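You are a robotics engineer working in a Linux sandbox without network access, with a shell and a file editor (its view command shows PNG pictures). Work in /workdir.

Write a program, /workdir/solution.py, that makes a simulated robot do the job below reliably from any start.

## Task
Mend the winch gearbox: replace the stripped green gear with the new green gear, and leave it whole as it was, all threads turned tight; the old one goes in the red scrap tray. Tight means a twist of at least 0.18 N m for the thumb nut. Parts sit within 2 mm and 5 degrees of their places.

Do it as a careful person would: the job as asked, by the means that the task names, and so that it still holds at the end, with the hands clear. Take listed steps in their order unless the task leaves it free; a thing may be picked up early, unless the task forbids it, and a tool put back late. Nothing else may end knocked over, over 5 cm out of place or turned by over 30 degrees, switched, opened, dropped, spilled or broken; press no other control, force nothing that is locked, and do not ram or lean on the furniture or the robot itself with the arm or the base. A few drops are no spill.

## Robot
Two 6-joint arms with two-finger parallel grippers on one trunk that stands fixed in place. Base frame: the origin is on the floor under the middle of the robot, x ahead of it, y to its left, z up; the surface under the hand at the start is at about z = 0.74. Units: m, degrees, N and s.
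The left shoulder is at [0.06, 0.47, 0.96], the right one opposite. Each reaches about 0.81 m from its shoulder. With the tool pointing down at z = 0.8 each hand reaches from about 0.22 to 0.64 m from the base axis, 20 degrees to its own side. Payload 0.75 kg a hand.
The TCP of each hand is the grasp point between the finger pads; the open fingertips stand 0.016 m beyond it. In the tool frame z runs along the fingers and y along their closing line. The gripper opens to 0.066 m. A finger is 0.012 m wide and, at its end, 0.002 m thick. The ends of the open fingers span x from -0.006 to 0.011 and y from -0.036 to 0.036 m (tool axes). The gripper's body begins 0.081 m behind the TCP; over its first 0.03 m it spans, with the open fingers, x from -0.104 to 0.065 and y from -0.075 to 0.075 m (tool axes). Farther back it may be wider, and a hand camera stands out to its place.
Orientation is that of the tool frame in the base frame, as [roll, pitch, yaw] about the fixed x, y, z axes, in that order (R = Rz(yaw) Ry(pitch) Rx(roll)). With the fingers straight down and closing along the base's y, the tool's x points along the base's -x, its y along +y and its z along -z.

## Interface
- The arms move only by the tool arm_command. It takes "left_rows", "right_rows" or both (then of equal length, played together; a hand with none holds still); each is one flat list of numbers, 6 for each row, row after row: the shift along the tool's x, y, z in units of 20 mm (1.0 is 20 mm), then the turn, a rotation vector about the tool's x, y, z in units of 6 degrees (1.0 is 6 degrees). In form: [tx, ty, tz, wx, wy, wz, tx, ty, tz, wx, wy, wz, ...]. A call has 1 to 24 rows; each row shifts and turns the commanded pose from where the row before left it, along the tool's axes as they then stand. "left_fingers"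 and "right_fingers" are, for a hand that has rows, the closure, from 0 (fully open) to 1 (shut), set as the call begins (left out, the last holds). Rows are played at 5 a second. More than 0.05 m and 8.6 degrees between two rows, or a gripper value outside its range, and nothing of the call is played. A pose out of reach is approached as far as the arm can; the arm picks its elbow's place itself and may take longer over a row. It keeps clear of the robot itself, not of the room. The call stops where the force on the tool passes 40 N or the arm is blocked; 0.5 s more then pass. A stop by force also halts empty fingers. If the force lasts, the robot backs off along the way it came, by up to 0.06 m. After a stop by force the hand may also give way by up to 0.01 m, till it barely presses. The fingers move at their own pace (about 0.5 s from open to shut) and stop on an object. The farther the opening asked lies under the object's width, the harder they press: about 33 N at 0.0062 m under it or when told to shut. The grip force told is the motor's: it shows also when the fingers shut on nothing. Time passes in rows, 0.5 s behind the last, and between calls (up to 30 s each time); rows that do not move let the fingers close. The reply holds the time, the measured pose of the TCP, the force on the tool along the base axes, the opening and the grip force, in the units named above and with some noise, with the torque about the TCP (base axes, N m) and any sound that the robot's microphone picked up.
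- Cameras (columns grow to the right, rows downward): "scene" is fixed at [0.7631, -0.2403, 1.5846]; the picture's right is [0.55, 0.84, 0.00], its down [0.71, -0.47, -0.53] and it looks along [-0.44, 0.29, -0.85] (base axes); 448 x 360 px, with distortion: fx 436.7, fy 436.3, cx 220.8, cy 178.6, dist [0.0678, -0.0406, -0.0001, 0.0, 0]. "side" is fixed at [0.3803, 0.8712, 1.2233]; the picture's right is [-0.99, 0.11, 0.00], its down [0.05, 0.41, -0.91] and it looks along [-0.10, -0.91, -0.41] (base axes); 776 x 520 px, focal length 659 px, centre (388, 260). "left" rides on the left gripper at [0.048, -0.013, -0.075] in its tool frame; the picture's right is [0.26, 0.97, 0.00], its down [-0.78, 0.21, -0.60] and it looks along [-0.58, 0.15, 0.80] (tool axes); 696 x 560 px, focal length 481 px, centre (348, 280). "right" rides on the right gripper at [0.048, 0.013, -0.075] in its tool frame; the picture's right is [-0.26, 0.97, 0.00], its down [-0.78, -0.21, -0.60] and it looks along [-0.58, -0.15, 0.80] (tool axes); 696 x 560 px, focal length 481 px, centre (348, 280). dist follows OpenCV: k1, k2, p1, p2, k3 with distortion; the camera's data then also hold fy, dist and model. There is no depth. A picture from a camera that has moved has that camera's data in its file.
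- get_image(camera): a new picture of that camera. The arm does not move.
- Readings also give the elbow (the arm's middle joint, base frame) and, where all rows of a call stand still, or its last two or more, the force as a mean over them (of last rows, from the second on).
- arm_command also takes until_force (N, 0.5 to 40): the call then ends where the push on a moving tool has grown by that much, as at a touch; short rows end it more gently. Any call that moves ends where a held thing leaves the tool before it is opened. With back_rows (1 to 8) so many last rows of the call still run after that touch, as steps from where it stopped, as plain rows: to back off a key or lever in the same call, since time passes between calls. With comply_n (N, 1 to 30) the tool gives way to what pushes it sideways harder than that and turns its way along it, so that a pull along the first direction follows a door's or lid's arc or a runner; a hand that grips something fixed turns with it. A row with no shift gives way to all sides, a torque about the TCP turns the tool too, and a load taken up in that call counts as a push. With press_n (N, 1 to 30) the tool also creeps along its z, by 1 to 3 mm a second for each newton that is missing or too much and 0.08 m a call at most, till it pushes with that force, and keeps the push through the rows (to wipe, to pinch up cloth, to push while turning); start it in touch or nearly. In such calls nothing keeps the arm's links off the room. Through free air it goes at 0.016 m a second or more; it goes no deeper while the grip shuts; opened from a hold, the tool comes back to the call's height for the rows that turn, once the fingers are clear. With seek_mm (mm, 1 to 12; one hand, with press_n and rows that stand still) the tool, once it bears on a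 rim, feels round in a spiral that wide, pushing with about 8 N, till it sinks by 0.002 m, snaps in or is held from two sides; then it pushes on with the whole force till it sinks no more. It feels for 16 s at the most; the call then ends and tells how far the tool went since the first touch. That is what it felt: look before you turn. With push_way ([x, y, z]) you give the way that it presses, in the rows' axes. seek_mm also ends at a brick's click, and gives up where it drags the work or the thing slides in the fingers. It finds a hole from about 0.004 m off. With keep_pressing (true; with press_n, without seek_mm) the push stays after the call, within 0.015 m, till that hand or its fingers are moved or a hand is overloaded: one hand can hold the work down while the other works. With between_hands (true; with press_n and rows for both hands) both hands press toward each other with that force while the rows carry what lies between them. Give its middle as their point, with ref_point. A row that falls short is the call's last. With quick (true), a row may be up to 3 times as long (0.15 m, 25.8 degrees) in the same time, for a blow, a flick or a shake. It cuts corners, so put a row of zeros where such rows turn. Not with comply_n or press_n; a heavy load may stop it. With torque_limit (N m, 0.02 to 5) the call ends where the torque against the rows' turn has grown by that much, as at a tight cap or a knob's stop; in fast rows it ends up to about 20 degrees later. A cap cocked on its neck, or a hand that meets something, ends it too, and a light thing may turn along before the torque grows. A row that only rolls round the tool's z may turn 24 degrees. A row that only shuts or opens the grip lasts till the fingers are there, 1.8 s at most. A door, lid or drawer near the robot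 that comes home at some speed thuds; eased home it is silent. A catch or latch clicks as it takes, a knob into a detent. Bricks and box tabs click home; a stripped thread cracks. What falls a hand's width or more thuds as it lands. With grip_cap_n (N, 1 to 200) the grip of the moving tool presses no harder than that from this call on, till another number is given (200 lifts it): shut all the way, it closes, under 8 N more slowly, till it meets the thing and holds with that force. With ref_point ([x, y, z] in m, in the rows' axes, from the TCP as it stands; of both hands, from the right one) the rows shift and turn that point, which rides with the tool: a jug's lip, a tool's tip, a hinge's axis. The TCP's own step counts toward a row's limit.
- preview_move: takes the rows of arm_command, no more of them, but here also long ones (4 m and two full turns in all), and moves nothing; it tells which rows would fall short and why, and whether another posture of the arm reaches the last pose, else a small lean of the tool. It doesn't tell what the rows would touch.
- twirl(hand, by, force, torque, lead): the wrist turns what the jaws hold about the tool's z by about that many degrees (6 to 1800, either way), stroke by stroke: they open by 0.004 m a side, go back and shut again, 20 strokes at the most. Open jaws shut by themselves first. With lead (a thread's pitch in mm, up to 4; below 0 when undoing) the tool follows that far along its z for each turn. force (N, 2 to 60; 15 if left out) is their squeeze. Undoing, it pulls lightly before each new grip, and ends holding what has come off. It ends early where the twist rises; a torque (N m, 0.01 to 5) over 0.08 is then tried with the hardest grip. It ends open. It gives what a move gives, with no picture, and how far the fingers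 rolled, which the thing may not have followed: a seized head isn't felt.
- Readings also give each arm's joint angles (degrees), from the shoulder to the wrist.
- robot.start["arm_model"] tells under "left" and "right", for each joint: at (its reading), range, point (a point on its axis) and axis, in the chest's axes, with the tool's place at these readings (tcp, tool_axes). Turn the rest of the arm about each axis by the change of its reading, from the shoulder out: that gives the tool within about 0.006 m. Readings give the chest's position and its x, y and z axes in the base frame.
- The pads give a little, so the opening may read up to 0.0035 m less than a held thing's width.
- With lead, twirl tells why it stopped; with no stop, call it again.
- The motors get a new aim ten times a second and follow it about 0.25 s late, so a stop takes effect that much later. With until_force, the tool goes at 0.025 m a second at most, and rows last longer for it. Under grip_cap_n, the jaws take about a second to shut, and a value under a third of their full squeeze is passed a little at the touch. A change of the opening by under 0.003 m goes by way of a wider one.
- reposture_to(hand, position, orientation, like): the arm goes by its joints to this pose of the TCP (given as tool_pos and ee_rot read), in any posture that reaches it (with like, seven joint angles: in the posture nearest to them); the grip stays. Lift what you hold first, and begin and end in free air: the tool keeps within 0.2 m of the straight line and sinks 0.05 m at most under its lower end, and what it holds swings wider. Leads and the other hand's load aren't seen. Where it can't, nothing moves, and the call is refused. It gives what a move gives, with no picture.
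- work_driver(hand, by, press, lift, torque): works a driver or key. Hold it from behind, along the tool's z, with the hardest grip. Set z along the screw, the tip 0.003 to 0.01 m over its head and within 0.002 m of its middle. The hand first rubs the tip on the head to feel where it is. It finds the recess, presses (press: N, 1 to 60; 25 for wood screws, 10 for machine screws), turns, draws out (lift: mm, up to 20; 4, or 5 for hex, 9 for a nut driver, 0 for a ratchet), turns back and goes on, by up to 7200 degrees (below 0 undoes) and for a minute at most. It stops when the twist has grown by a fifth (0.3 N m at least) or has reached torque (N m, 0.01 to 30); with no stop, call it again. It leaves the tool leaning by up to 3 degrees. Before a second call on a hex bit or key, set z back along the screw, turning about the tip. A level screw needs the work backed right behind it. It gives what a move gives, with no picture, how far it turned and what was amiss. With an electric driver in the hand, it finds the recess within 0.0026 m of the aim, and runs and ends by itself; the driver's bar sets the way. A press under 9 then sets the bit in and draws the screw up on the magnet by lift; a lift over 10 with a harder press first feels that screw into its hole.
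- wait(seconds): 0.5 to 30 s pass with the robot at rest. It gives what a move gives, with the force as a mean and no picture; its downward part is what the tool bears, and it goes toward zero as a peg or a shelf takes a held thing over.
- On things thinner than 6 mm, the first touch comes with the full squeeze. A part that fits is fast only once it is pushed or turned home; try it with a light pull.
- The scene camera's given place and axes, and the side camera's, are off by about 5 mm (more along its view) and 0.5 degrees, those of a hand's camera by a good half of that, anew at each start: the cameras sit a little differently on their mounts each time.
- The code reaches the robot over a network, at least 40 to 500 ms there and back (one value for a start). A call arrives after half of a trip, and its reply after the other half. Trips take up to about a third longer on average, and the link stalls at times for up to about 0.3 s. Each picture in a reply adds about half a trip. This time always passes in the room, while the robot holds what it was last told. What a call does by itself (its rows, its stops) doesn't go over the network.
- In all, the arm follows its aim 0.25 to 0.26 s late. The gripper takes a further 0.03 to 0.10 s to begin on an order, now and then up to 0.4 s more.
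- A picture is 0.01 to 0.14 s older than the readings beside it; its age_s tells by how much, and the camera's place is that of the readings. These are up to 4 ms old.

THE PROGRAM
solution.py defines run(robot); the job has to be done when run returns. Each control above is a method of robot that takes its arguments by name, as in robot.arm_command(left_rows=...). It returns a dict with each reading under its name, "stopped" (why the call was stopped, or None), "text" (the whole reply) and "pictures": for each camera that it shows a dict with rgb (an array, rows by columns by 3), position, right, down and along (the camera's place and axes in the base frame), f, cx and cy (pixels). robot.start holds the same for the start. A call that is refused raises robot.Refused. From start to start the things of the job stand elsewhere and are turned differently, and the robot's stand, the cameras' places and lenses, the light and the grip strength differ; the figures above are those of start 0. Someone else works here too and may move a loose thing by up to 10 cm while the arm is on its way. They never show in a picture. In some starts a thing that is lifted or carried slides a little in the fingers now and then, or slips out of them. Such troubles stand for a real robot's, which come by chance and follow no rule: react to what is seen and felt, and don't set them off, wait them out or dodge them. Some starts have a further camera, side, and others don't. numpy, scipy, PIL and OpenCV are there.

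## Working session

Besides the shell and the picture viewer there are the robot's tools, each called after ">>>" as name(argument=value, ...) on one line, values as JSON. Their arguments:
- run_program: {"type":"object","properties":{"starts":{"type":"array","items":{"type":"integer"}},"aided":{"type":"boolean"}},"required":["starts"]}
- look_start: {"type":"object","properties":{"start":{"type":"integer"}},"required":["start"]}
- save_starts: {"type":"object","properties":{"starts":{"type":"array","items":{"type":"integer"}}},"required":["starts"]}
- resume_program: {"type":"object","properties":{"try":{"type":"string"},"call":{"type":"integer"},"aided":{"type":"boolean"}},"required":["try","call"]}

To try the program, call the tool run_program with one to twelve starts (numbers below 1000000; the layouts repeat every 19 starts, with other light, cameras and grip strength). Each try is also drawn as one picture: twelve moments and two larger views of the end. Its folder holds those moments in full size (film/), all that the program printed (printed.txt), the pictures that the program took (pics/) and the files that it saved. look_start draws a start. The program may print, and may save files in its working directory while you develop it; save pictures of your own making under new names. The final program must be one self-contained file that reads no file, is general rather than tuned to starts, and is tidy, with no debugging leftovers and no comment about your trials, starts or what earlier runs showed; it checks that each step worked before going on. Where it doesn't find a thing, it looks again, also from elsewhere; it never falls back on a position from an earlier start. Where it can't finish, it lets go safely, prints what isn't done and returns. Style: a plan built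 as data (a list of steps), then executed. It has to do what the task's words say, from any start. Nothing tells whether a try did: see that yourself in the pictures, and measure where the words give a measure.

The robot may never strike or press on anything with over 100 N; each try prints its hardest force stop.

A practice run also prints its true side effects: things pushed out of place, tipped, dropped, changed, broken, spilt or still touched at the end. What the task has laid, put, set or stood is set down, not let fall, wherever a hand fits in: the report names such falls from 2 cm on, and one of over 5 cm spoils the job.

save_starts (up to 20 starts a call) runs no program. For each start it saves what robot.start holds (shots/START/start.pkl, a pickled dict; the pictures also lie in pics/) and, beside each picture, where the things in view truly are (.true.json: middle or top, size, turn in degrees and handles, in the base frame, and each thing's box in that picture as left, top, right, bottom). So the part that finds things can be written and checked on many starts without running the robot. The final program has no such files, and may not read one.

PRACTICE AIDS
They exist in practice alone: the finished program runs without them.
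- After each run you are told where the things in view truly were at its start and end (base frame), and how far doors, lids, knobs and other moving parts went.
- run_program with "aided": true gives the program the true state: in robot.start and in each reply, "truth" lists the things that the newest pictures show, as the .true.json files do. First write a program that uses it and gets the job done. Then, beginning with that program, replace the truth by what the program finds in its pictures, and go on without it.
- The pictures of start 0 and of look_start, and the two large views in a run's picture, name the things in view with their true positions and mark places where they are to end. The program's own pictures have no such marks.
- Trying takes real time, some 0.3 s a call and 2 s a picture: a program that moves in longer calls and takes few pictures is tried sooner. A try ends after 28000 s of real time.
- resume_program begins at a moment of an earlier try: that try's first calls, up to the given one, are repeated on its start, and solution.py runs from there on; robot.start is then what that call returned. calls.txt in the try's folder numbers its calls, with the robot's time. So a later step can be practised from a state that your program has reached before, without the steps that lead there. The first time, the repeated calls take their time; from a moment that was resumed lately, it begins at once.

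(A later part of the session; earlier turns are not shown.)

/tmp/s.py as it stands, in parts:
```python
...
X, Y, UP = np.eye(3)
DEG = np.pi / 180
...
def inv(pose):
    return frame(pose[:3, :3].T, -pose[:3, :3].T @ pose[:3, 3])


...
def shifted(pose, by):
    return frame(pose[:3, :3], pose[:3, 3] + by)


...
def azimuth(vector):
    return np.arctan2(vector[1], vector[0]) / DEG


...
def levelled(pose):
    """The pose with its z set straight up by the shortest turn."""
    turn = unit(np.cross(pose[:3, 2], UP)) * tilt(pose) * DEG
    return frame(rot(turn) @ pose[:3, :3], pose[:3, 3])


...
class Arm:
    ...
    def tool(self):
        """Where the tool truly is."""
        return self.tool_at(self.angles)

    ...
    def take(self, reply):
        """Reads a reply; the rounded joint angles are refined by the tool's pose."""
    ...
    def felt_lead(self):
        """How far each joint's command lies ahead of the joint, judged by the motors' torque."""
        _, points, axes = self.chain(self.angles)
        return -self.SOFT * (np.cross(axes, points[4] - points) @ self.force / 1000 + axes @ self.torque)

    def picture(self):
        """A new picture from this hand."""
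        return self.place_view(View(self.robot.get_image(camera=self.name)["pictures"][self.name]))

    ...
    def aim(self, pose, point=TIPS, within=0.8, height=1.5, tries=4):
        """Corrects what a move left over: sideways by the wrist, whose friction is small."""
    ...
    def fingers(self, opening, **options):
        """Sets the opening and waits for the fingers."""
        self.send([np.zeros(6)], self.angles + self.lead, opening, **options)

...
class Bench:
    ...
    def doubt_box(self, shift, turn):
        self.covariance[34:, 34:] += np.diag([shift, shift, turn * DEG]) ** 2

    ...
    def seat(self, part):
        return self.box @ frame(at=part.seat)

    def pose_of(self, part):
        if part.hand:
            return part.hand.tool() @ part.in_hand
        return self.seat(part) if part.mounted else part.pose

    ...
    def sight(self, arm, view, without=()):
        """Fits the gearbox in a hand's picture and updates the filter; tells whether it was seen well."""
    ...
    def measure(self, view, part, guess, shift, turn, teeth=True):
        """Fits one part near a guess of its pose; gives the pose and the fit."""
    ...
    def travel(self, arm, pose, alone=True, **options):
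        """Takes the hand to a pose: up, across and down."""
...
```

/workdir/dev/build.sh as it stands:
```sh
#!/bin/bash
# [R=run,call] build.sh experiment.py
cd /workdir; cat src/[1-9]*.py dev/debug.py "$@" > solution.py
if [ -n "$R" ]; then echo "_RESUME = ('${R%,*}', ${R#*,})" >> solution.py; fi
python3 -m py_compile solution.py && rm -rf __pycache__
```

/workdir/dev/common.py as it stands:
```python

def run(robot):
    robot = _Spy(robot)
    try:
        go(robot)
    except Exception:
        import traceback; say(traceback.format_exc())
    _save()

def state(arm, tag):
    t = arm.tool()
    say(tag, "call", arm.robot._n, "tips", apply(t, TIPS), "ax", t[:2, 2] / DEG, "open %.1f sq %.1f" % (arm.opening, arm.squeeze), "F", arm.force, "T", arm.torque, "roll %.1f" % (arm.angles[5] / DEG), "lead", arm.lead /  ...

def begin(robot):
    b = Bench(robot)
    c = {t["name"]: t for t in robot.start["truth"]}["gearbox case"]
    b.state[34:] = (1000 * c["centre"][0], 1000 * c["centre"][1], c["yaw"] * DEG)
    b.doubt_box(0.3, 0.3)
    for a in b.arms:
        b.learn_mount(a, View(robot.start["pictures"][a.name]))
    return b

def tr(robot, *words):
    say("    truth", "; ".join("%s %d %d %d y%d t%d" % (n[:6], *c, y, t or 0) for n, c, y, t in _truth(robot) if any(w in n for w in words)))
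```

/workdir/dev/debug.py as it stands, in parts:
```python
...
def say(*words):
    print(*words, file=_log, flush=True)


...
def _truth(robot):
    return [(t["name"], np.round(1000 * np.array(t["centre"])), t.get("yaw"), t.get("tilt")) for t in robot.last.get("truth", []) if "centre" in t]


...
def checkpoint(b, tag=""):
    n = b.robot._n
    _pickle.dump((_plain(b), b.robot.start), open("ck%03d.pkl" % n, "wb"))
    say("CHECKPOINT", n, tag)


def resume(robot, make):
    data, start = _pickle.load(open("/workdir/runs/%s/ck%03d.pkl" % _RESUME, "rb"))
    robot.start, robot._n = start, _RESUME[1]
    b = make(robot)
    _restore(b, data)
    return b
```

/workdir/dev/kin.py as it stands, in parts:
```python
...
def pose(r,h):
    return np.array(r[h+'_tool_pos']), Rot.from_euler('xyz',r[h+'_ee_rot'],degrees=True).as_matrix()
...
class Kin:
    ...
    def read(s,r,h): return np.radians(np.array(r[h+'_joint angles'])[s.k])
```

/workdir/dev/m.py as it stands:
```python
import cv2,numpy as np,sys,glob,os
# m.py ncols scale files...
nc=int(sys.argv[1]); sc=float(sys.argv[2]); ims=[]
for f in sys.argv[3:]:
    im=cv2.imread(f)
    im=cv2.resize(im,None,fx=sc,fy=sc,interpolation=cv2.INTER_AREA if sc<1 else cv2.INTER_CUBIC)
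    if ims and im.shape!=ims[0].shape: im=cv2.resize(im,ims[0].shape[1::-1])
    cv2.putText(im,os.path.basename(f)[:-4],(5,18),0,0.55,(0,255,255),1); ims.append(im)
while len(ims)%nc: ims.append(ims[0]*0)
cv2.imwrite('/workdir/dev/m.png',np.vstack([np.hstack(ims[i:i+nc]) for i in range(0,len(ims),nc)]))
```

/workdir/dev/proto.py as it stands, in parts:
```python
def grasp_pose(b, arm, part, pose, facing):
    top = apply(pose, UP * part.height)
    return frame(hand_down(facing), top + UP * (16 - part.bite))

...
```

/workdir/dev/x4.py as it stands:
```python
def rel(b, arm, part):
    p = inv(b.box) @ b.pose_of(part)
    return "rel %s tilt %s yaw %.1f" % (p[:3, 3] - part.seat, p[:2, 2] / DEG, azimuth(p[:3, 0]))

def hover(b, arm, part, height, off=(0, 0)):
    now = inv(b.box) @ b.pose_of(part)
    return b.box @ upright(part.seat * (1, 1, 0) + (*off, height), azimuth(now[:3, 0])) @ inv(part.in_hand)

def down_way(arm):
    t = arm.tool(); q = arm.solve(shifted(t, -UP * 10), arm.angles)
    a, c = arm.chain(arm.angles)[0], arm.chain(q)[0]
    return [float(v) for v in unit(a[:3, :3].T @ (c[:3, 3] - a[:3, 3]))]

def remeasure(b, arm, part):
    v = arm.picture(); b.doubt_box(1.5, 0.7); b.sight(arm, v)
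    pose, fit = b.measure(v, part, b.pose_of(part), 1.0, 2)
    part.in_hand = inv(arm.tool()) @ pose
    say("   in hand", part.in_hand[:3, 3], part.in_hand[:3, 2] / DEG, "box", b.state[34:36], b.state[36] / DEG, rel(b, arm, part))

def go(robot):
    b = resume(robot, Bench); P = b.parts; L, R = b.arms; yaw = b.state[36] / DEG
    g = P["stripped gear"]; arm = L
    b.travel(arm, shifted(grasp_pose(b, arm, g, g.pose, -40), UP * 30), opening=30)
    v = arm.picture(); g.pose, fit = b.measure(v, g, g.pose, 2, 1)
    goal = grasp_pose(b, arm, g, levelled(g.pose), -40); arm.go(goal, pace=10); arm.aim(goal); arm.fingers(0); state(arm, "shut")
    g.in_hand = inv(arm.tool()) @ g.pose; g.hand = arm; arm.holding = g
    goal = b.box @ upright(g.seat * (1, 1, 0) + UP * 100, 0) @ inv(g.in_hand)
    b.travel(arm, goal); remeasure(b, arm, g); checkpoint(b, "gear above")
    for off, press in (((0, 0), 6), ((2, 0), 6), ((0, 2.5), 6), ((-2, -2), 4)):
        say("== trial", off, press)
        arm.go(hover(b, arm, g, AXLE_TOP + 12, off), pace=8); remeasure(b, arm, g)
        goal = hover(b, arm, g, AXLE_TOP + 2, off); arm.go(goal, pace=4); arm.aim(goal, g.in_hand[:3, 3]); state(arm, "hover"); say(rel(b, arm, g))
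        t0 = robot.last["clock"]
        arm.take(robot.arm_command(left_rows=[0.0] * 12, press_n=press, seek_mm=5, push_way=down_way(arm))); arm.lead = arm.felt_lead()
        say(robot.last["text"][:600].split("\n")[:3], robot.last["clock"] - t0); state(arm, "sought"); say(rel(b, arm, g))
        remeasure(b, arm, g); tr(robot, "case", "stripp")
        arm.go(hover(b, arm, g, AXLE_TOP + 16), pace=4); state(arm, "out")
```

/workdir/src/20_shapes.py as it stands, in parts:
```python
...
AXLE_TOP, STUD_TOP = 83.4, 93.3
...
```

```bash
cd /workdir && cat runs/012_start0/log.txt | cut -c1-420;  python3 dev/m.py 3 0.8 runs/012_start0/n00[1-6]*.jpg
```

```text
n001_measure_stripped_gear score 0.10 n 313 [-2.24 -4.59  1.03] [ 0.18 -0.03  0.16]
shut call 186 tips [517.76 195.79 762.22] ax [ 0.1  -0.06] open 0.0 sq 26.1 F [ 3.9 -2.4  2.5] T [0.19 0.28 0.01] roll -8.9 lead [ 0.21  0.53  0.16 -0.04  0.    0.06]
n002_sight score 0.68 n 90 [ 0.17  0.45 -0.44] [0.05 0.05 0.02]
n003_measure_stripped_gear score 0.12 n 157 [-2.18  0.41  0.59] [ 0.53  1.53 -0.17]
   in hand [-0.58 -3.37 36.6 ] [ -0.11   1.48 -57.28] box [436.72  45.69] -112.7191997982007 rel [-0.27 -0.23 56.96] tilt [0.27 1.56] yaw 0.0
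CHECKPOINT 188 gear above
== trial (0, 0) 6
n004_sight score 0.63 n 97 [ 0.1   0.28 -0.26] [0.08 0.07 0.  ]
n005_measure_stripped_gear score 0.08 n 160 [-1.8   0.14  0.25] [0.34 1.31 1.07]
   in hand [-1.18 -5.49 36.3 ] [  0.08   2.82 -57.23] box [436.72  45.69] -112.7191997982007 rel [-1.06 -1.   47.1 ] tilt [0.24 1.67] yaw 1.5
hover call 195 tips [436.95  27.52 849.62] ax [ 2.79 -0.71] open 0.0 sq 26.0 F [-0.9  1.6 -1.2] T [-0.04 -0.08 -0.02] roll -61.3 lead [ 0.12 -0.48  0.91  0.35 -0.53  0.07]
rel [-0.22  2.78 46.06] tilt [ 0.3  -0.03] yaw 1.7
  call 196 arm_command {'press_n': 6, 'seek_mm': 5, 'push_way': [0.027576860246116133, -0.01496805748763718, 0.9995076157958042]} -> stopped in row 2 (left hand): it sank and bears again, or is held from two sides; the commanded pose is now the measured one ['clock: 425.9', 'the left tool went since the first touch: [0.0027, -0.0023, -0.0237]', 'stops so far: 1, the hardest at 40 N', 'stopped in row 2 (left hand): it
['clock: 425.9', 'left_tool_pos: [0.4415, 0.0276, 0.8013]', 'left_ee_rot: [177.9, 2.4, 70.0]'] 14.0
sought call 196 tips [442.1   21.41 784.68] ax [ 3.64 -2.27] open 0.0 sq 26.0 F [ 6.4 -7.5  1.2] T [0.26 0.19 0.02] roll -61.4 lead [-0.02 -0.01  0.31  0.03 -0.26 -0.11]
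rel [  3.81  10.38 -18.95] tilt [-0.8  -1.41] yaw 1.5
n006_sight score 0.58 n 146 [-0.05  0.66  0.57] [-0.05 -0.13 -0.12]
n007_measure_stripped_gear score 0.13 n 65 [0.28 0.15 0.13] [-0.03 -0.25  0.29]
   in hand [-0.91 -5.2  36.19] [  0.01   2.57 -57.24] box [436.7   45.07] -112.6038772453442 rel [  3.03  10.44 -18.45] tilt [-0.73 -1.69] yaw 1.7
    truth gearbo 436 46 786 y-113 t0; stripp 545 187 757 y-39 t0
out call 199 tips [434.01  29.39 858.17] ax [ 2.13 -0.44] open 0.0 sq 25.5 F [ 0.7  1.6 -5.3] T [-0.31 -0.14 -0.02] roll -61.6 lead [ 0.05 -1.04  0.05  0.13 -0.27  0.  ]
== trial (2, 0) 6
n008_sight score 0.74 n 77 [ 3.23 -1.52 -0.54] [-0.02 -0.01  1.12]
n009_measure_stripped_gear score 0.08 n 162 [-1.8   1.06 -0.28] [0.57 1.38 2.15]
   in hand [-0.62 -7.72 36.34] [  0.03   4.07 -57.15] box [436.7   45.07] -112.6038772453442 rel [ 1.63 -2.81 52.44] tilt [0.06 1.39] yaw 3.6
hover call 205 tips [435.11  24.25 847.25] ax [ 3.86 -1.19] open 0.0 sq 25.9 F [ 10.7 -13.5   1.1] T [ 0.22  0.26 -0.01] roll -60.9 lead [-0.01 -0.62  0.52 -0.1  -0.46 -0.01]
rel [ 2.37  0.27 43.41] tilt [0.33 0.05] yaw 3.7
['clock: 453.3', 'left_tool_pos: [0.4388, 0.0294, 0.7951]', 'left_ee_rot: [177.0, 1.7, 69.8]'] 12.699999999999989
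sought call 206 tips [439.7   23.07 779.11] ax [ 4.64 -2.02] open 0.0 sq 25.3 F [0.7 0.5 3.9] T [0.2  0.16 0.  ] roll -60.9 lead [ 0.18  0.71  0.36  0.01 -0.2   0.  ]
rel [  1.83   5.33 -24.83] tilt [-0.13 -1.  ] yaw 3.5
n010_sight score 0.59 n 146 [ 2.73 -1.42  0.29] [-0.08 -0.31  1.11]
n011_measure_stripped_gear score 0.00 n 0 [ 0.  0. -0.] [-0.  0.  0.]
   in hand [-0.62 -7.72 36.34] [  0.03   4.07 -57.15] box [434.25  46.39] -113.67518689874989 rel [  2.02   8.56 -24.68] tilt [-0.11 -1.03] yaw 4.6
    truth gearbo 433 47 786 y-113 t0; stripp 545 187 757 y-39 t0
out call 209 tips [430.79  29.12 855.64] ax [ 3.54 -1.26] open 0.0 sq 26.1 F [ 2.8 -1.9 -6.4] T [-0.21 -0.26  0.02] roll -61.5 lead [ 0.05 -0.74 -1.19  0.05  0.76 -0.08]
== trial (0, 2.5) 6
n012_sight score 0.70 n 71 [ 1.33 -0.37 -0.51] [-0.02 -0.    0.4 ]
n013_measure_stripped_gear score 0.10 n 167 [ 0.23 -0.04 -0.02] [-0.07  0.19 -0.7 ]
   in hand [-0.6  -7.55 36.37] [  0.17   4.22 -57.14] box [434.25  46.39] -113.67518689874989 rel [-1.24  2.44 53.94] tilt [-0.37 -0.01] yaw 3.3
hover call 213 tips [435.04  26.46 846.36] ax [ 4.41 -2.07] open 0.0 sq 25.7 F [ 3.7 -3.8  3.6] T [0.18 0.28 0.  ] roll -62.0 lead [ 0.11  0.41  0.47 -0.06 -0.3   0.11]
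rel [ 0.65  2.94 42.42] tilt [-0.33 -0.65] yaw 3.1
  call 214 arm_command {'press_n': 6, 'seek_mm': 5, 'push_way': [0.039643637119918314, -0.049361646887823386, 0.9979938926928492]} -> stopped in row 2 (left hand): it sank and bears again, or is held from two sides; the commanded pose is now the measured one ['clock: 476.0', 'the left tool went since the first touch: [0.0022, -0.0015, -0.009]', 'stops so far: 1, the hardest at 40 N', 'stopped in row 2 (left hand): it
['clock: 476.0', 'left_tool_pos: [0.4378, 0.0299, 0.8141]', 'left_ee_rot: [175.7, 2.5, 69.0]'] 10.100000000000023
sought call 214 tips [438.89  23.21 798.28] ax [ 5.55 -3.3 ] open 0.0 sq 25.5 F [ 3.3 -5.   0.9] T [0.29 0.13 0.01] roll -61.7 lead [-0.15 -0.04  0.18  0.13 -0.24 -0.01]
rel [ 2.32  8.35 -5.8 ] tilt [-1.  -2.2] yaw 3.1
n014_sight score 0.59 n 84 [ 1.2  -0.46  0.23] [-0.01 -0.05  0.31]
n015_measure_stripped_gear score 0.09 n 129 [0.09 0.01 0.04] [-0.06 -0.05  0.02]
   in hand [-0.56 -7.44 36.34] [  0.2    4.15 -57.15] box [434.25  46.39] -113.67518689874989 rel [ 2.28  8.45 -5.76] tilt [-1.03 -2.27] yaw 3.1
    truth gearbo 433 47 786 y-114 t0; stripp 545 187 757 y-39 t0
out call 216 tips [432.72  29.   856.69] ax [ 3.63 -1.02] open 0.0 sq 25.8 F [ 0.4  0.3 -5.8] T [-0.12 -0.26 -0.01] roll -62.2 lead [-0.1  -1.22  0.02  0.13 -0.04 -0.05]
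== trial (-2, -2) 4
n016_sight score 0.62 n 89 [ 1.2  -0.54 -0.44] [0.06 0.02 0.44]
n017_measure_stripped_gear score 0.10 n 163 [-0.52 -0.24  0.24] [-0.01  0.8   0.86]
   in hand [-1.09 -8.02 36.06] [  0.54   4.88 -57.09] box [434.25  46.39] -113.67518689874989 rel [-1.71 -2.99 46.78] tilt [0.06 1.16] yaw 3.8
hover call 223 tips [430.84  31.66 844.  ] ax [ 4.56 -0.4 ] open 0.0 sq 25.9 F [-2.2  2.4 -5.4] T [-0.3  -0.16  0.03] roll -61.8 lead [-0.07 -0.7  -0.63 -0.1   0.26 -0.11]
rel [-2.57 -3.68 40.37] tilt [0.92 0.54] yaw 3.6
  call 224 arm_command {'press_n': 4, 'seek_mm': 5, 'push_way': [0.011312235243182043, -0.04083317475342436, 0.9991019393300963]} -> stopped in row 2 (left hand): it sank and bears again, or is held from two sides; the commanded pose is now the measured one ['clock: 507.6', 'the left tool went since the first touch: [0.003, -0.0022, -0.0127]', 'stops so far: 1, the hardest at 40 N', 'stopped in row 2 (left hand): it 
['clock: 507.6', 'left_tool_pos: [0.4378, 0.0296, 0.8117]', 'left_ee_rot: [175.3, 1.4, 68.4]'] 17.5
sought call 224 tips [439.15  23.02 796.1 ] ax [ 6.27 -2.48] open 0.0 sq 26.0 F [ 3.9 -5.2  0.5] T [0.28 0.19 0.01] roll -61.6 lead [-0.07 -0.14  0.14  0.05 -0.27 -0.01]
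rel [ 2.41  8.26 -7.76] tilt [-0.28 -1.87] yaw 3.3
n018_sight score 0.59 n 97 [ 1.11 -0.37  0.24] [ 0.02 -0.05  0.3 ]
n019_measure_stripped_gear score 0.10 n 130 [ 0.01  0.85 -0.31] [0.04 0.12 0.31]
   in hand [-0.31 -8.42 36.32] [  0.54   5.   -57.07] box [434.25  46.39] -113.67518689874989 rel [ 1.63  7.9  -8.07] tilt [-0.29 -1.75] yaw 3.6
    truth gearbo 432 47 786 y-114 t0; stripp 545 187 757 y-39 t0
out call 226 tips [432.4   29.96 853.35] ax [ 4.24 -0.76] open 0.0 sq 25.4 F [ 1.6 -3.3 -6. ] T [-0.14 -0.28  0.02] roll -62.6 lead [ 0.01 -1.33 -0.38  0.11  0.   -0.  ]
```

View /workdir/dev/m.png

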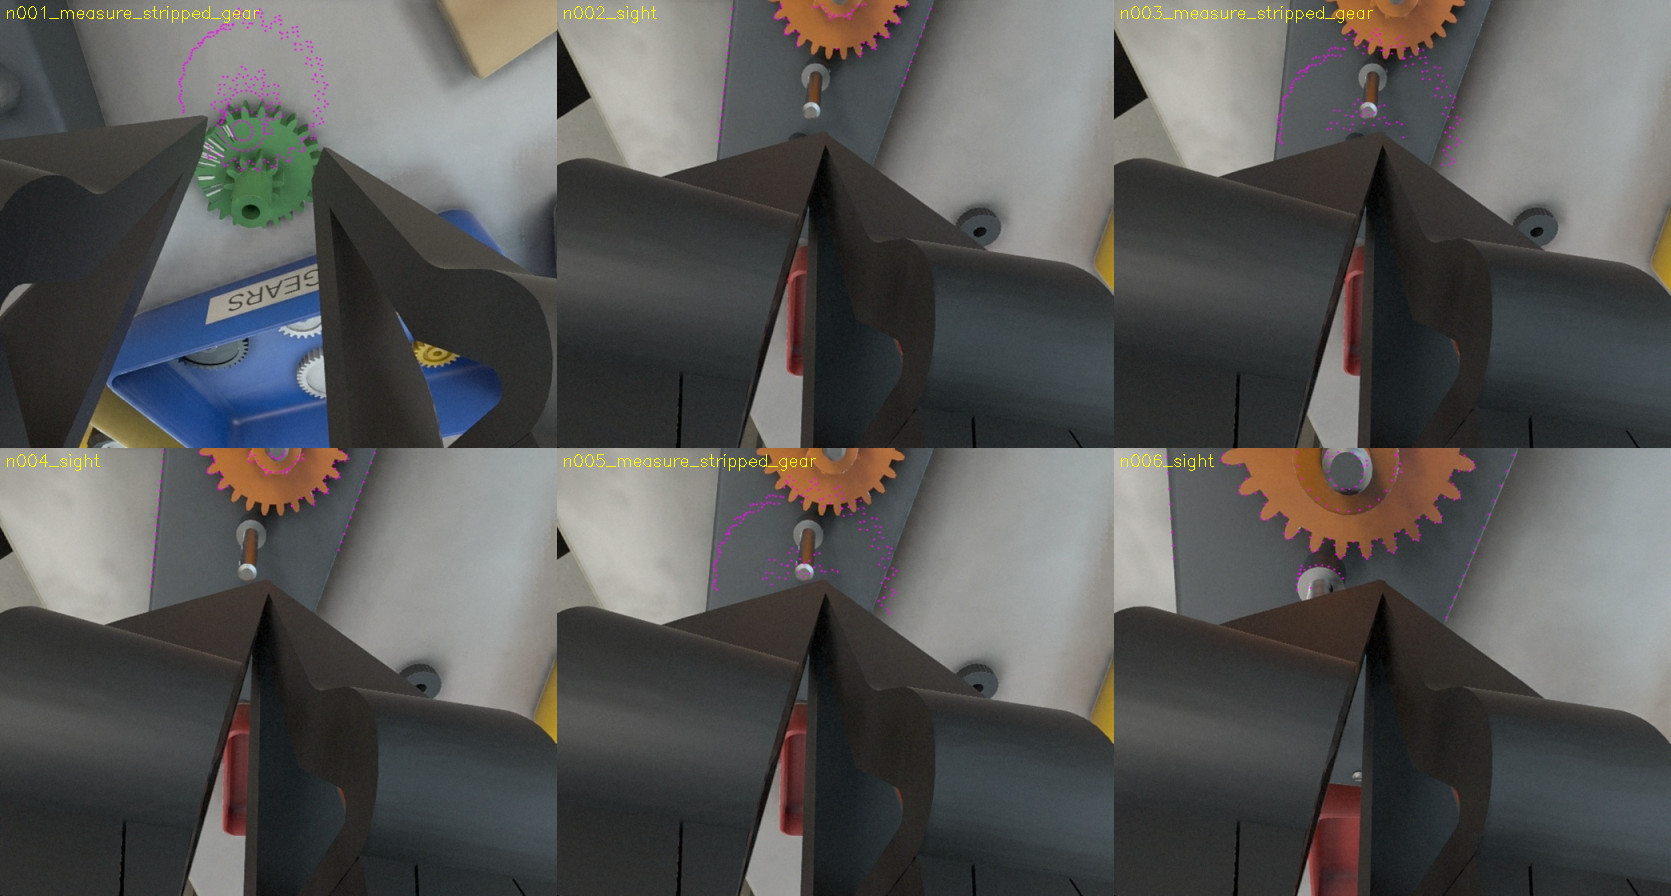

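```bash
cd /workdir && python3 - <<'EOF'
s=open('dev/x4.py').read()
s=s.replace("""    v = arm.picture(); g.pose, fit = b.measure(v, g, g.pose, 2, 1)
""","""    v = arm.picture(); c = [c for n, c, y, t in _truth(robot) if "stripp" in n][0]; g.pose[:2, 3] = c[:2]
    b.travel(arm, shifted(grasp_pose(b, arm, g, g.pose, -40), UP * 30), opening=30)
    v = arm.picture(); g.pose, fit = b.measure(v, g, g.pose, 3, 1)
""")
open('dev/x4.py','w').write(s)
EOF
R=011_start0,181 dev/build.sh dev/common.py dev/proto.py dev/x4.py
```

```text
(no output)
```

>>> resume_program(try="011_start0", call=181, aided=true)

```text
start 0: the program ran to its end; ended at 488 s after 45 calls; force stops 0; side effects: winch worn is still touched; picture: runs/013_start0/film.png
truly, at the start (base frame, m): gearbox case middle [0.437, 0.046, 0.786], turned -113.0 degrees; orange gear middle [0.444, 0.063, 0.795], turned -113.0 degrees; green gear middle [0.413, 0.346, 0.764], turned -134.0 degrees; blue drum gear middle [0.416, -0.004, 0.804], turned -113.0 degrees; bridge bar middle [0.437, 0.046, 0.822], turned -113.0 degrees; thumb nut middle [0.475, 0.138, 0.832], turned -113.0 degrees; thumb nut middle [0.398, -0.046, 0.832], turned -113.0 degrees; stripped green gear middle [0.432, 0.028, 0.8], turned -113.0 degrees; winch scrap top [0.438, -0.162, 0.744], turned -102.0 degrees; red scrap tray middle [0.438, -0.162, 0.755], turned -102.0 degrees; peg board middle [0.446, 0.295, 0.752], turned -75.0 degrees; model wheel middle [0.644, -0.05, 0.755], turned -58.0 degrees; nine-hole beam middle [0.61, -0.21, 0.745], turned -28.0 degrees; wheels tray middle [0.67, -0.05, 0.76], turned -90.0 degrees; thirty-six-tooth gear middle [0.63, 0.111, 0.747], turned -78.0 degrees;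 twenty-four-tooth gear middle [0.63, 0.17, 0.747], turned -50.0 degrees
truly, at the end (base frame, m): gearbox case middle [0.436, 0.046, 0.786], turned -113.0 degrees; orange gear middle [0.443, 0.062, 0.795], turned -113.0 degrees; green gear middle [0.413, 0.347, 0.764], turned -134.0 degrees; blue drum gear middle [0.417, -0.288, 0.752], turned -170.0 degrees; bridge bar middle [0.37, 0.286, 0.755], turned -90.0 degrees; thumb nut middle [0.37, 0.197, 0.747], turned 95.0 degrees; thumb nut middle [0.518, -0.089, 0.747], turned 84.0 degrees; stripped green gear middle [0.432, 0.029, 0.856], turned -114.0 degrees; winch scrap top [0.438, -0.162, 0.744], turned -102.0 degrees; red scrap tray middle [0.438, -0.162, 0.755], turned -102.0 degrees; thirty-six-tooth gear middle [0.63, 0.111, 0.747], turned -78.0 degrees; model wheel middle [0.644, -0.05, 0.755], turned -58.0 degrees; twenty-four-tooth gear middle [0.63, 0.17, 0.747], turned -50.0 degrees; wheels tray middle [0.67, -0.05, 0.76], turned -90.0 degrees; model wheel middle [0.696, 0.01, 0.755], turned -52.0 degrees; peg board middle [0.448, 0.294, 0.752], turned -75.0 degrees
```

```bash
cd /workdir; cat runs/013_start0/log.txt | cut -c1-420
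```

```text
n001_measure_stripped_gear score 0.46 n 318 [ 0.68 -3.99 -1.67] [0.17 0.64 0.55]
shut call 189 tips [545.34 182.32 759.08] ax [ 0.14 -0.01] open 12.0 sq 33.0 F [-12.6   8.    2.6] T [-0.1  -0.29 -0.02] roll -8.9 lead [ 0.07  0.42  0.22 -0.17 -0.19 -0.03]
n002_sight score 0.59 n 101 [ 0.26  0.69 -0.39] [ 0.09  0.04 -0.06]
n003_measure_stripped_gear score 0.38 n 167 [-0.72  0.67  0.28] [-1.12 -0.03 -0.21]
   in hand [ 0.43 -0.15 36.45] [  0.3   -0.09 -57.29] box [436.72  45.69] -112.7191997982007 rel [-1.3  -0.17 55.07] tilt [-0.68 -0.72] yaw -0.4
CHECKPOINT 191 gear above
== trial (0, 0) 6
n004_sight score 0.61 n 94 [ 0.06  0.22 -0.27] [0.02 0.07 0.03]
n005_measure_stripped_gear score 0.39 n 167 [0.19 0.25 0.19] [-0.98  0.59 -0.24]
   in hand [ 0.4  -0.13 36.25] [  1.43   0.07 -57.28] box [436.72  45.69] -112.7191997982007 rel [-2.3   0.93 51.36] tilt [-0.92 -0.04] yaw -0.5
hover call 198 tips [429.9   28.93 843.68] ax [0.74 1.8 ] open 12.0 sq 32.8 F [-6.5  7.7 -3.3] T [-0.23 -0.18 -0.01] roll -62.1 lead [ 0.06  0.07 -0.54  0.25  0.5   0.05]
rel [-0.99  0.06 40.46] tilt [0.51 0.09] yaw -0.7
  call 199 arm_command {'press_n': 6, 'seek_mm': 5, 'push_way': [-0.0009479119911109565, 0.033816850423861435, 0.9994275972225638]} -> stopped in row 2 (left hand): it sank and bears again, or is held from two sides; the commanded pose is now the measured one ['clock: 422.7', 'the left tool went since the first touch: [0.0003, 0.0002, -0.0177]', 'stops so far: 1, the hardest at 40 N', 'stopped in row 2 (left hand): i
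['clock: 422.7', 'left_tool_pos: [0.4295, 0.0321, 0.8187]', 'left_ee_rot: [-177.2, 0.0, 68.6]'] 6.399999999999977
sought call 199 tips [429.44  27.46 801.76] ax [-0.04  1.85] open 12.0 sq 32.7 F [ 12.3 -14.1   3.9] T [ 0.13  0.05 -0.02] roll -62.2 lead [ 0.03  0.38  0.8   0.07 -0.11  0.07]
rel [ 0.63 -0.07 -1.47] tilt [0.26 0.84] yaw -0.7
n006_sight score 0.53 n 109 [-0.07  0.48 -0.04] [ 0.03  0.08 -0.08]
n007_measure_stripped_gear score 0.44 n 142 [ 0.09 -0.15  0.12] [-0.55 -0.49 -0.14]
   in hand [ 0.21  0.21 36.12] [  1.75  -0.6  -57.27] box [436.72  45.69] -112.7191997982007 rel [ 0.83  0.27 -1.35] tilt [-0.06  0.17] yaw -0.9
    truth gearbo 436 46 786 y-113 t0; stripp 431 28 800 y-113 t1
out call 201 tips [429.48  26.76 859.42] ax [0.15 1.59] open 12.0 sq 32.9 F [ 2.8 -2.6 -6.8] T [-0.2  -0.24 -0.01] roll -62.5 lead [-0.01 -1.04  0.14 -0.09  0.22 -0.04]
== trial (2, 0) 6
n008_sight score 0.74 n 79 [ 0.03  0.23 -0.5 ] [ 0.05  0.1  -0.01]
n009_measure_stripped_gear score 0.41 n 164 [-0.   -0.08 -0.23] [-0.53  0.54 -0.29]
   in hand [-0.08  0.15 36.34] [  2.45  -0.31 -57.24] box [436.72  45.69] -112.7191997982007 rel [ 3.93  2.48 57.73] tilt [-0.95 -0.57] yaw -1.4
hover call 208 tips [429.    25.23 846.51] ax [0.72 2.37] open 12.0 sq 33.1 F [ 5.  -5.5 -2.2] T [-0.14  0.01 -0.01] roll -62.1 lead [ 0.07 -0.22 -0.11 -0.16  0.47  0.08]
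rel [ 3.06  0.84 43.19] tilt [ 0.01 -0.03] yaw -1.5
  call 209 arm_command {'press_n': 6, 'seek_mm': 5, 'push_way': [-0.010692364500309064, 0.03767912443599872, 0.9992326840745999]} -> stopped in row 2 (left hand): it sank and bears again, or is held from two sides; the commanded pose is now the measured one ['clock: 444.0', 'the left tool went since the first touch: [-0.0003, -0.0005, -0.0114]', 'stops so far: 1, the hardest at 40 N', 'stopped in row 2 (left hand): i
['clock: 444.0', 'left_tool_pos: [0.429, 0.0303, 0.8457]', 'left_ee_rot: [-177.7, -1.0, 68.0]'] 6.800000000000011
sought call 209 tips [429.13  25.94 828.98] ax [0.89 2.59] open 12.0 sq 32.9 F [ 12.7 -15.    4.9] T [ 0.26  0.23 -0.01] roll -62.1 lead [ 0.01  0.3   0.68 -0.01 -0.28  0.04]
rel [ 2.26  0.71 25.66] tilt [ 0.28 -0.09] yaw -1.6
n010_sight score 0.56 n 95 [-0.11  0.48 -0.11] [ 0.06  0.07 -0.12]
n011_measure_stripped_gear score 0.40 n 166 [0.28 0.85 0.72] [ 2.8  -0.44  0.67]
   in hand [ 1.66 -0.16 35.68] [ -0.29   0.42 -57.29] box [436.72  45.69] -112.7191997982007 rel [ 0.55  0.43 26.4 ] tilt [3.03 0.6 ] yaw -1.0
    truth gearbo 436 46 786 y-113 t0; stripp 431 27 827 y-113 t6
out call 211 tips [430.92  28.54 857.4 ] ax [ 0.44 -0.34] open 12.0 sq 32.9 F [  8.8 -10.4  -4.9] T [-0.2  -0.28  0.05] roll -63.3 lead [-0.05 -0.99  0.35  0.23  0.03 -0.19]
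== trial (0, 2.5) 6
n012_sight score 0.71 n 72 [ 0.09  0.4  -0.29] [ 0.01  0.05 -0.02]
n013_measure_stripped_gear score 0.39 n 167 [-0.07 -0.12  0.25] [-0.71 -0.84 -0.55]
   in hand [ 1.42  0.15 35.43] [  0.04  -0.63 -57.29] box [436.72  45.69] -112.7191997982007 rel [-0.09  4.15 57.95] tilt [-0.4  -1.59] yaw -1.4
hover call 216 tips [431.98  26.66 845.59] ax [-0.51  0.06] open 12.0 sq 33.1 F [-11.1  11.4  -2. ] T [-0.19 -0.25  0.01] roll -63.8 lead [-0.1   0.35  0.01  0.12  0.12  0.03]
rel [ 0.01  2.98 43.16] tilt [-0.19 -0.13] yaw -1.7
  call 217 arm_command {'press_n': 6, 'seek_mm': 5, 'push_way': [0.03584508172127317, 0.041935163587138745, 0.99847712651373]} -> stopped in row 2 (left hand): it sank and bears again, or is held from two sides; the commanded pose is now the measured one ['clock: 465.8', 'the left tool went since the first touch: [-0.0044, 0.0026, -0.04]', 'stops so far: 1, the hardest at 40 N', 'stopped in row 2 (left hand): it sank
['clock: 465.8', 'left_tool_pos: [0.4296, 0.0326, 0.8189]', 'left_ee_rot: [-177.6, 3.1, 68.1]'] 11.600000000000023
sought call 217 tips [429.11  27.31 801.65] ax [-0.88 -1.14] open 12.0 sq 32.9 F [ 0.8 -1.2  0.8] T [ 0.04 -0.09 -0.03] roll -64.3 lead [-0.05  0.15  0.14  0.15  0.02  0.14]
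rel [ 0.95  0.13 -0.81] tilt [-1.44 -0.26] yaw -1.8
n014_sight score 0.53 n 104 [-0.1   0.44 -0.19] [ 0.01  0.08 -0.19]
n015_measure_stripped_gear score 0.42 n 150 [-0.03 -0.01  0.05] [ 0.07  0.   -0.31]
   in hand [ 1.42  0.11 35.37] [ -0.03  -0.59 -57.29] box [436.72  45.69] -112.7191997982007 rel [ 0.95  0.09 -0.76] tilt [-1.38 -0.22] yaw -2.1
    truth gearbo 436 46 786 y-113 t0; stripp 431 28 800 y-113 t1
out call 219 tips [428.    28.38 852.77] ax [-0.68  0.39] open 12.0 sq 32.8 F [ 2.1 -1.7 -6.2] T [-0.3  -0.16 -0.01] roll -63.8 lead [ 0.09 -0.76 -1.39 -0.04  1.11  0.25]
== trial (-2, -2) 4
n016_sight score 0.59 n 105 [ 0.08  0.35 -0.31] [ 0.09 -0.   -0.12]
n017_measure_stripped_gear score 0.41 n 167 [ 0.05 -0.04  0.16] [-0.23 -0.05  0.04]
   in hand [ 1.35  0.21 35.21] [  0.16  -0.73 -57.29] box [436.72  45.69] -112.7191997982007 rel [-2.7  -2.73 47.53] tilt [0.08 0.06] yaw -2.3
hover call 223 tips [427.97  31.04 843.61] ax [-0.61  0.58] open 12.0 sq 33.2 F [-10.1  11.8  -0.4] T [-0.17 -0.27  0.  ] roll -63.9 lead [-0.15  0.39  0.17  0.18  0.17 -0.13]
rel [-2.56 -2.43 41.4 ] tilt [0.13 0.06] yaw -2.2
  call 224 arm_command {'press_n': 4, 'seek_mm': 5, 'push_way': [0.02869363903555882, 0.04710399772056395, 0.9984777856704866]} -> stopped in row 2 (left hand): it sank and bears again, or is held from two sides; the commanded pose is now the measured one ['clock: 483.3', 'the left tool went since the first touch: [0.001, -0.0034, -0.0267]', 'stops so far: 1, the hardest at 40 N', 'stopped in row 2 (left hand): it sa
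['clock: 483.3', 'left_tool_pos: [0.4298, 0.0318, 0.8322]', 'left_ee_rot: [-176.2, 2.2, 67.1]'] 7.600000000000023
sought call 224 tips [429.19  26.96 814.9 ] ax [-1.8   0.34] open 12.0 sq 33.2 F [  9.3 -10.6   2.2] T [0.03 0.01 0.01] roll -64.9 lead [-0.    0.09  0.49  0.02 -0.02 -0.06]
rel [ 0.97 -0.06 12.68] tilt [-0.57  1.07] yaw -2.9
n018_sight score 0.57 n 93 [-0.07  0.63 -0.05] [ 0.04 -0.01 -0.21]
n019_measure_stripped_gear score 0.43 n 162 [-0.02 -0.02 -0.15] [-0.33 -0.1  -0.16]
   in hand [ 1.25  0.28 35.36] [  0.42  -0.96 -57.29] box [436.72  45.69] -112.7191997982007 rel [ 1.07  0.   12.53] tilt [-0.83  0.85] yaw -3.0
    truth gearbo 436 46 786 y-113 t0; stripp 431 28 813 y-114 t2
out call 226 tips [429.47  28.2  857.47] ax [-0.85  0.78] open 12.0 sq 32.9 F [ 12.8 -15.1  -3.1] T [-0.07  0.09  0.03] roll -64.2 lead [ 0.22 -0.95 -0.23 -0.15  0.32 -0.06]
```

```bash
cd /workdir && python3 - <<'EOF'
s=open('dev/x4.py').read()
s=s[:s.index('def go(robot)')]
s=s.replace("def hover(b, arm, part, height, off=(0, 0)):","def hover(b, arm, part, height, off=(0, 0), yaw=None):").replace("height), azimuth(now[:3, 0]))","height), azimuth(now[:3, 0]) if yaw is None else yaw)")
s+='''
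def press(arm, rows, force, **options):
    t0 = arm.robot.last["clock"]
    flat = [float(v) for r in rows for v in (0, 0, 0, 0, 0, r / 6)]
    arm.take(arm.robot.arm_command(**{arm.name + "_rows": flat}, press_n=force, push_way=down_way(arm), **options)); arm.lead = arm.felt_lead()
    say("   pressed %.1f s" % (arm.robot.last["clock"] - t0), [l for l in arm.robot.last["text"].split("\\n") if not l.startswith(("left", "right", "chest", "clock", "stop"))])

def true_place(b, part, word, near):
    c = sorted([(np.linalg.norm(c[:2] - near[:2]), tuple(c), y) for n, c, y, t in _truth(b.robot) if word in n])[0]
    if c[0] > 6: say("MOVED", part.name, c); part.pose = shifted(part.pose, (*(np.array(c[1])[:2] - part.pose[:2, 3]), 0))

def fetch(b, arm, part, word, facing):
    for _ in range(2):
        b.travel(arm, shifted(grasp_pose(b, arm, part, part.pose, facing), UP * 30), opening=part.width + 18)
        v = arm.picture(); true_place(b, part, word, part.pose[:3, 3])
    part.pose, fit = b.measure(v, part, part.pose, 3, 1)
    goal = grasp_pose(b, arm, part, levelled(part.pose), facing); arm.go(goal, pace=10); arm.aim(goal); arm.fingers(0); state(arm, "shut")
    part.in_hand = inv(arm.tool()) @ part.pose; part.hand = arm; arm.holding = part

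def release(b, arm, part):
    part.hand = arm.holding = None; part.mounted = True
    arm.fingers(part.width + 14); arm.go(shifted(arm.tool(), UP * 35), pace=10)
    b.doubt_box(1, 0.5); b.sight(arm, arm.picture()); tr(b.robot, "case", "stripp", "drum", "bar", "nut", "orange")
'''
open('dev/proto2.py','w').write(s)
EOF
cat > dev/x5.py <<'EOF'

def gear_on(b, arm, g, yaw):
    b.travel(arm, hover(b, arm, g, AXLE_TOP + 25, yaw=yaw)); remeasure(b, arm, g)
    goal = hover(b, arm, g, AXLE_TOP + 2, yaw=yaw); arm.go(goal, pace=5); arm.aim(goal, g.in_hand[:3, 3]); state(arm, "hover"); say(rel(b, arm, g))
    press(arm, [0, 0], 5, seek_mm=4); state(arm, "sought"); say(rel(b, arm, g)); remeasure(b, arm, g); tr(b.robot, "case", "stripp", "drum", "orange")
    for k in range(3):
        if (b.pose_of(g) - b.seat(g))[2, 3] < 1: break
        press(arm, [2] * 4 + [-2] * 8 + [2] * 4, 5); state(arm, "wiggled"); say(rel(b, arm, g)); remeasure(b, arm, g); tr(b.robot, "case", "stripp", "drum", "orange")
    release(b, arm, g)

def go(robot):
    b = resume(robot, Bench); P = b.parts; L, R = b.arms; yaw = b.state[36] / DEG
    robot.last = {}
    gear_on(b, L, P["stripped gear"], 6.9)
    fetch(b, R, P["drum gear"], "drum", 10); gear_on(b, R, P["drum gear"], 6.9)
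    bar = P["bridge bar"]; arm = L
    fetch(b, L, bar, "bar", -90)
    b.travel(arm, hover(b, arm, bar, STUD_TOP + 25, yaw=0)); remeasure(b, arm, bar); checkpoint(b, "bar above")
    for off, turn in (((0, 0), 0), ((2, 0), 0), ((0, 2), 0), ((0, 0), 1.2), ((-1.5, -1.5), -1), ((0, 0), 0)):
        say("== trial", off, turn)
        arm.go(hover(b, arm, bar, STUD_TOP + 25, off, turn), pace=5); remeasure(b, arm, bar)
        goal = hover(b, arm, bar, STUD_TOP + 2, off, turn); arm.go(goal, pace=5); arm.aim(goal, bar.in_hand[:3, 3]); state(arm, "hover"); say(rel(b, arm, bar))
        press(arm, [0, 0], 5, seek_mm=4); state(arm, "sought"); say(rel(b, arm, bar)); remeasure(b, arm, bar); tr(robot, "case", "bar")
    release(b, arm, bar); checkpoint(b, "bar on")
EOF
R=013_start0,191 dev/build.sh dev/common.py dev/proto.py dev/proto2.py dev/x5.py
```

```text
(no output)
```

>>> resume_program(try="013_start0", call=191, aided=true)

```text
start 0: the program ran to its end; ended at 424 s after 9 calls; force stops 0; side effects: winch worn is still touched; picture: runs/014_start0/film.png
truly, at the start (base frame, m): gearbox case middle [0.437, 0.046, 0.786], turned -113.0 degrees; orange gear middle [0.444, 0.063, 0.795], turned -113.0 degrees; green gear middle [0.413, 0.346, 0.764], turned -134.0 degrees; blue drum gear middle [0.416, -0.004, 0.804], turned -113.0 degrees; bridge bar middle [0.437, 0.046, 0.822], turned -113.0 degrees; thumb nut middle [0.475, 0.138, 0.832], turned -113.0 degrees; thumb nut middle [0.398, -0.046, 0.832], turned -113.0 degrees; stripped green gear middle [0.432, 0.028, 0.8], turned -113.0 degrees; winch scrap top [0.438, -0.162, 0.744], turned -102.0 degrees; red scrap tray middle [0.438, -0.162, 0.755], turned -102.0 degrees;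 peg board middle [0.446, 0.295, 0.752], turned -75.0 degrees; model wheel middle [0.644, -0.05, 0.755], turned -58.0 degrees; nine-hole beam middle [0.61, -0.21, 0.745], turned -28.0 degrees; wheels tray middle [0.67, -0.05, 0.76], turned -90.0 degrees; thirty-six-tooth gear middle [0.63, 0.111, 0.747], turned -78.0 degrees; twenty-four-tooth gear middle [0.63, 0.17, 0.747], turned -50.0 degrees
truly, at the end (base frame, m): gearbox case middle [0.436, 0.046, 0.786], turned -113.0 degrees; orange gear middle [0.443, 0.062, 0.795], turned -113.0 degrees; green gear middle [0.413, 0.347, 0.764], turned -134.0 degrees; blue drum gear middle [0.417, -0.288, 0.752], turned -170.0 degrees; bridge bar middle [0.37, 0.286, 0.755], turned -90.0 degrees; thumb nut middle [0.37, 0.197, 0.747], turned 95.0 degrees; thumb nut middle [0.518, -0.089, 0.747], turned 84.0 degrees; stripped green gear middle [0.431, 0.028, 0.813], turned -105.0 degrees; winch scrap top [0.438, -0.162, 0.744], turned -102.0 degrees; red scrap tray middle [0.438, -0.162, 0.755], turned -102.0 degrees; thirty-six-tooth gear middle [0.63, 0.111, 0.747], turned -78.0 degrees; model wheel middle [0.644, -0.05, 0.755], turned -58.0 degrees; twenty-four-tooth gear middle [0.63, 0.17, 0.747], turned -50.0 degrees; wheels tray middle [0.67, -0.05, 0.76], turned -90.0 degrees; model wheel middle [0.696, 0.01, 0.755], turned -52.0 degrees; peg board middle [0.448, 0.294, 0.752], turned -75.0 degrees
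```

```bash
cd /workdir; cat runs/014_start0/log.txt | grep -v "^  call.*it sank" | cut -c1-250
```

```text
n001_sight score 0.58 n 105 [ 0.26  0.28 -0.5 ] [ 0.06  0.07 -0.  ]
n002_measure_stripped_gear score 0.40 n 168 [0.14 0.28 0.02] [-1.13  0.87 -0.23]
   in hand [ 0.35 -0.25 36.43] [  1.62   0.44 -57.27] box [436.72  45.69] -112.7191997982007 rel [-2.35  0.81 64.61] tilt [-1.04  0.19] yaw 6.7
hover call 198 tips [428.85  30.36 844.36] ax [0.52 2.24] open 12.0 sq 32.9 F [ 3.5 -4.   2.5] T [0.22 0.07 0.03] roll -54.4 lead [ 0.11  0.21  0.16  0.33 -0.07 -0.02]
rel [-1.94 -1.77 40.96] tilt [0.6  0.61] yaw 7.0
   pressed 6.0 s ['the left tool went since the first touch: [-0.0004, -0.0017, -0.0266]']
sought call 199 tips [429.3   27.17 815.19] ax [0.99 1.55] open 12.0 sq 32.5 F [  9.8 -10.9   3. ] T [0.15 0.18 0.01] roll -54.4 lead [ 0.09  0.16  0.55 -0.06 -0.18 -0.05]
rel [ 0.99  0.13 11.78] tilt [ 0.15 -0.08] yaw 6.7
n003_sight score 0.52 n 130 [ 0.15  0.51 -0.14] [ 0.07  0.1  -0.02]
n004_measure_stripped_gear score 0.42 n 166 [0.06 0.13 0.24] [-0.22 -0.35 -0.2 ]
   in hand [ 0.46 -0.1  36.19] [  1.74   0.04 -57.27] box [436.6   45.16] -112.67250324217945 rel [ 0.32  0.13 11.93] tilt [ 0.08 -0.48] yaw 6.5
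    truth gearbo 436 46 786 y-113 t0; orange 443 62 795 y-113 t0; blue d 417 -288 752 y-170 t0; stripp 431 28 813 y-105 t2
Traceback (most recent call last):
  File "solution.py", line 1069, in run
    go(robot)
    ~~^^^^^^^
  File "solution.py", line 1191, in go
    gear_on(b, L, P["stripped gear"], 6.9)
    ~~~~~~~^^^^^^^^^^^^^^^^^^^^^^^^^^^^^^^
  File "solution.py", line 1185, in gear_on
    press(arm, [2] * 4 + [-2] * 8 + [2] * 4, 5); state(arm, "wiggled"); say(rel(b, arm, g)); remeasure(b, arm, g); tr(b.robot, "case", "stripp", "drum", "orange")
    ~~~~~^^^^^^^^^^^^^^^^^^^^^^^^^^^^^^^^^^^^^^
  File "solution.py", line 1157, in press
    t0 = arm.robot.last["clock"]
         ~~~~~~~~~~~~~~^^^^^^^^^
KeyError: 'clock'
```

```bash
cd /workdir && python3 - <<'EOF'
s=open('dev/proto2.py').read()
s=s.replace('''    t0 = arm.robot.last["clock"]\n''','''    t0 = max([e[2]["clock"] for e in _events if "clock" in e[2]])\n''')
open('dev/proto2.py','w').write(s)
EOF
R=013_start0,191 dev/build.sh dev/common.py dev/proto.py dev/proto2.py dev/x5.py
```

```text
(no output)
```

>>> resume_program(try="013_start0", call=191, aided=true)

```text
start 0: the program ran to its end; ended at 610 s after 100 calls; force stops 0; side effects: none; picture: runs/015_start0/film.png
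truly, at the start (base frame, m): gearbox case middle [0.437, 0.046, 0.786], turned -113.0 degrees; orange gear middle [0.444, 0.063, 0.795], turned -113.0 degrees; green gear middle [0.413, 0.346, 0.764], turned -134.0 degrees; blue drum gear middle [0.416, -0.004, 0.804], turned -113.0 degrees; bridge bar middle [0.437, 0.046, 0.822], turned -113.0 degrees; thumb nut middle [0.475, 0.138, 0.832], turned -113.0 degrees; thumb nut middle [0.398, -0.046, 0.832], turned -113.0 degrees; stripped green gear middle [0.432, 0.028, 0.8], turned -113.0 degrees; winch scrap top [0.438, -0.162, 0.744], turned -102.0 degrees; red scrap tray middle [0.438, -0.162, 0.755], turned -102.0 degrees; peg board middle [0.446, 0.295, 0.752], turned -75.0 degrees; model wheel middle [0.644, -0.05, 0.755], turned -58.0 degrees; nine-hole beam middle [0.61, -0.21, 0.745], turned -28.0 degrees; wheels tray middle [0.67, -0.05, 0.76], turned -90.0 degrees; thirty-six-tooth gear middle [0.63, 0.111, 0.747], turned -78.0 degrees; twenty-four-tooth gear middle [0.63, 0.17, 0.747], turned -50.0 degrees
truly, at the end (base frame, m): gearbox case middle [0.436, 0.046, 0.786], turned -113.0 degrees; orange gear middle [0.443, 0.062, 0.795], turned -113.0 degrees; green gear middle [0.413, 0.347, 0.763], turned -134.0 degrees; blue drum gear middle [0.415, -0.004, 0.804], turned -102.0 degrees; bridge bar middle [0.438, 0.044, 0.83], turned -114.0 degrees; thumb nut middle [0.371, 0.197, 0.747], turned 96.0 degrees; thumb nut middle [0.518, -0.089, 0.747], turned 84.0 degrees; stripped green gear middle [0.432, 0.028, 0.8], turned -111.0 degrees; winch scrap top [0.438, -0.162, 0.744], turned -102.0 degrees; thirty-six-tooth gear middle [0.63, 0.111, 0.747], turned -78.0 degrees; red scrap tray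 middle [0.438, -0.162, 0.755], turned -102.0 degrees; model wheel middle [0.644, -0.05, 0.755], turned -58.0 degrees; twenty-four-tooth gear middle [0.63, 0.17, 0.747], turned -50.0 degrees; wheels tray middle [0.67, -0.05, 0.76], turned -90.0 degrees; peg board middle [0.448, 0.294, 0.752], turned -75.0 degrees; gears tray middle [0.66, 0.17, 0.76], turned -90.0 degrees
truly, parts that move: top drawer slides from 0 (shut) to 380 (open) mm: 0 at the start, 0 to 0 on the way, 0 at the end; generator crank turns from 0 (shut) to 360 (open) degrees: -0 at the start, -0 to -0 on the way, -0 at the end
```

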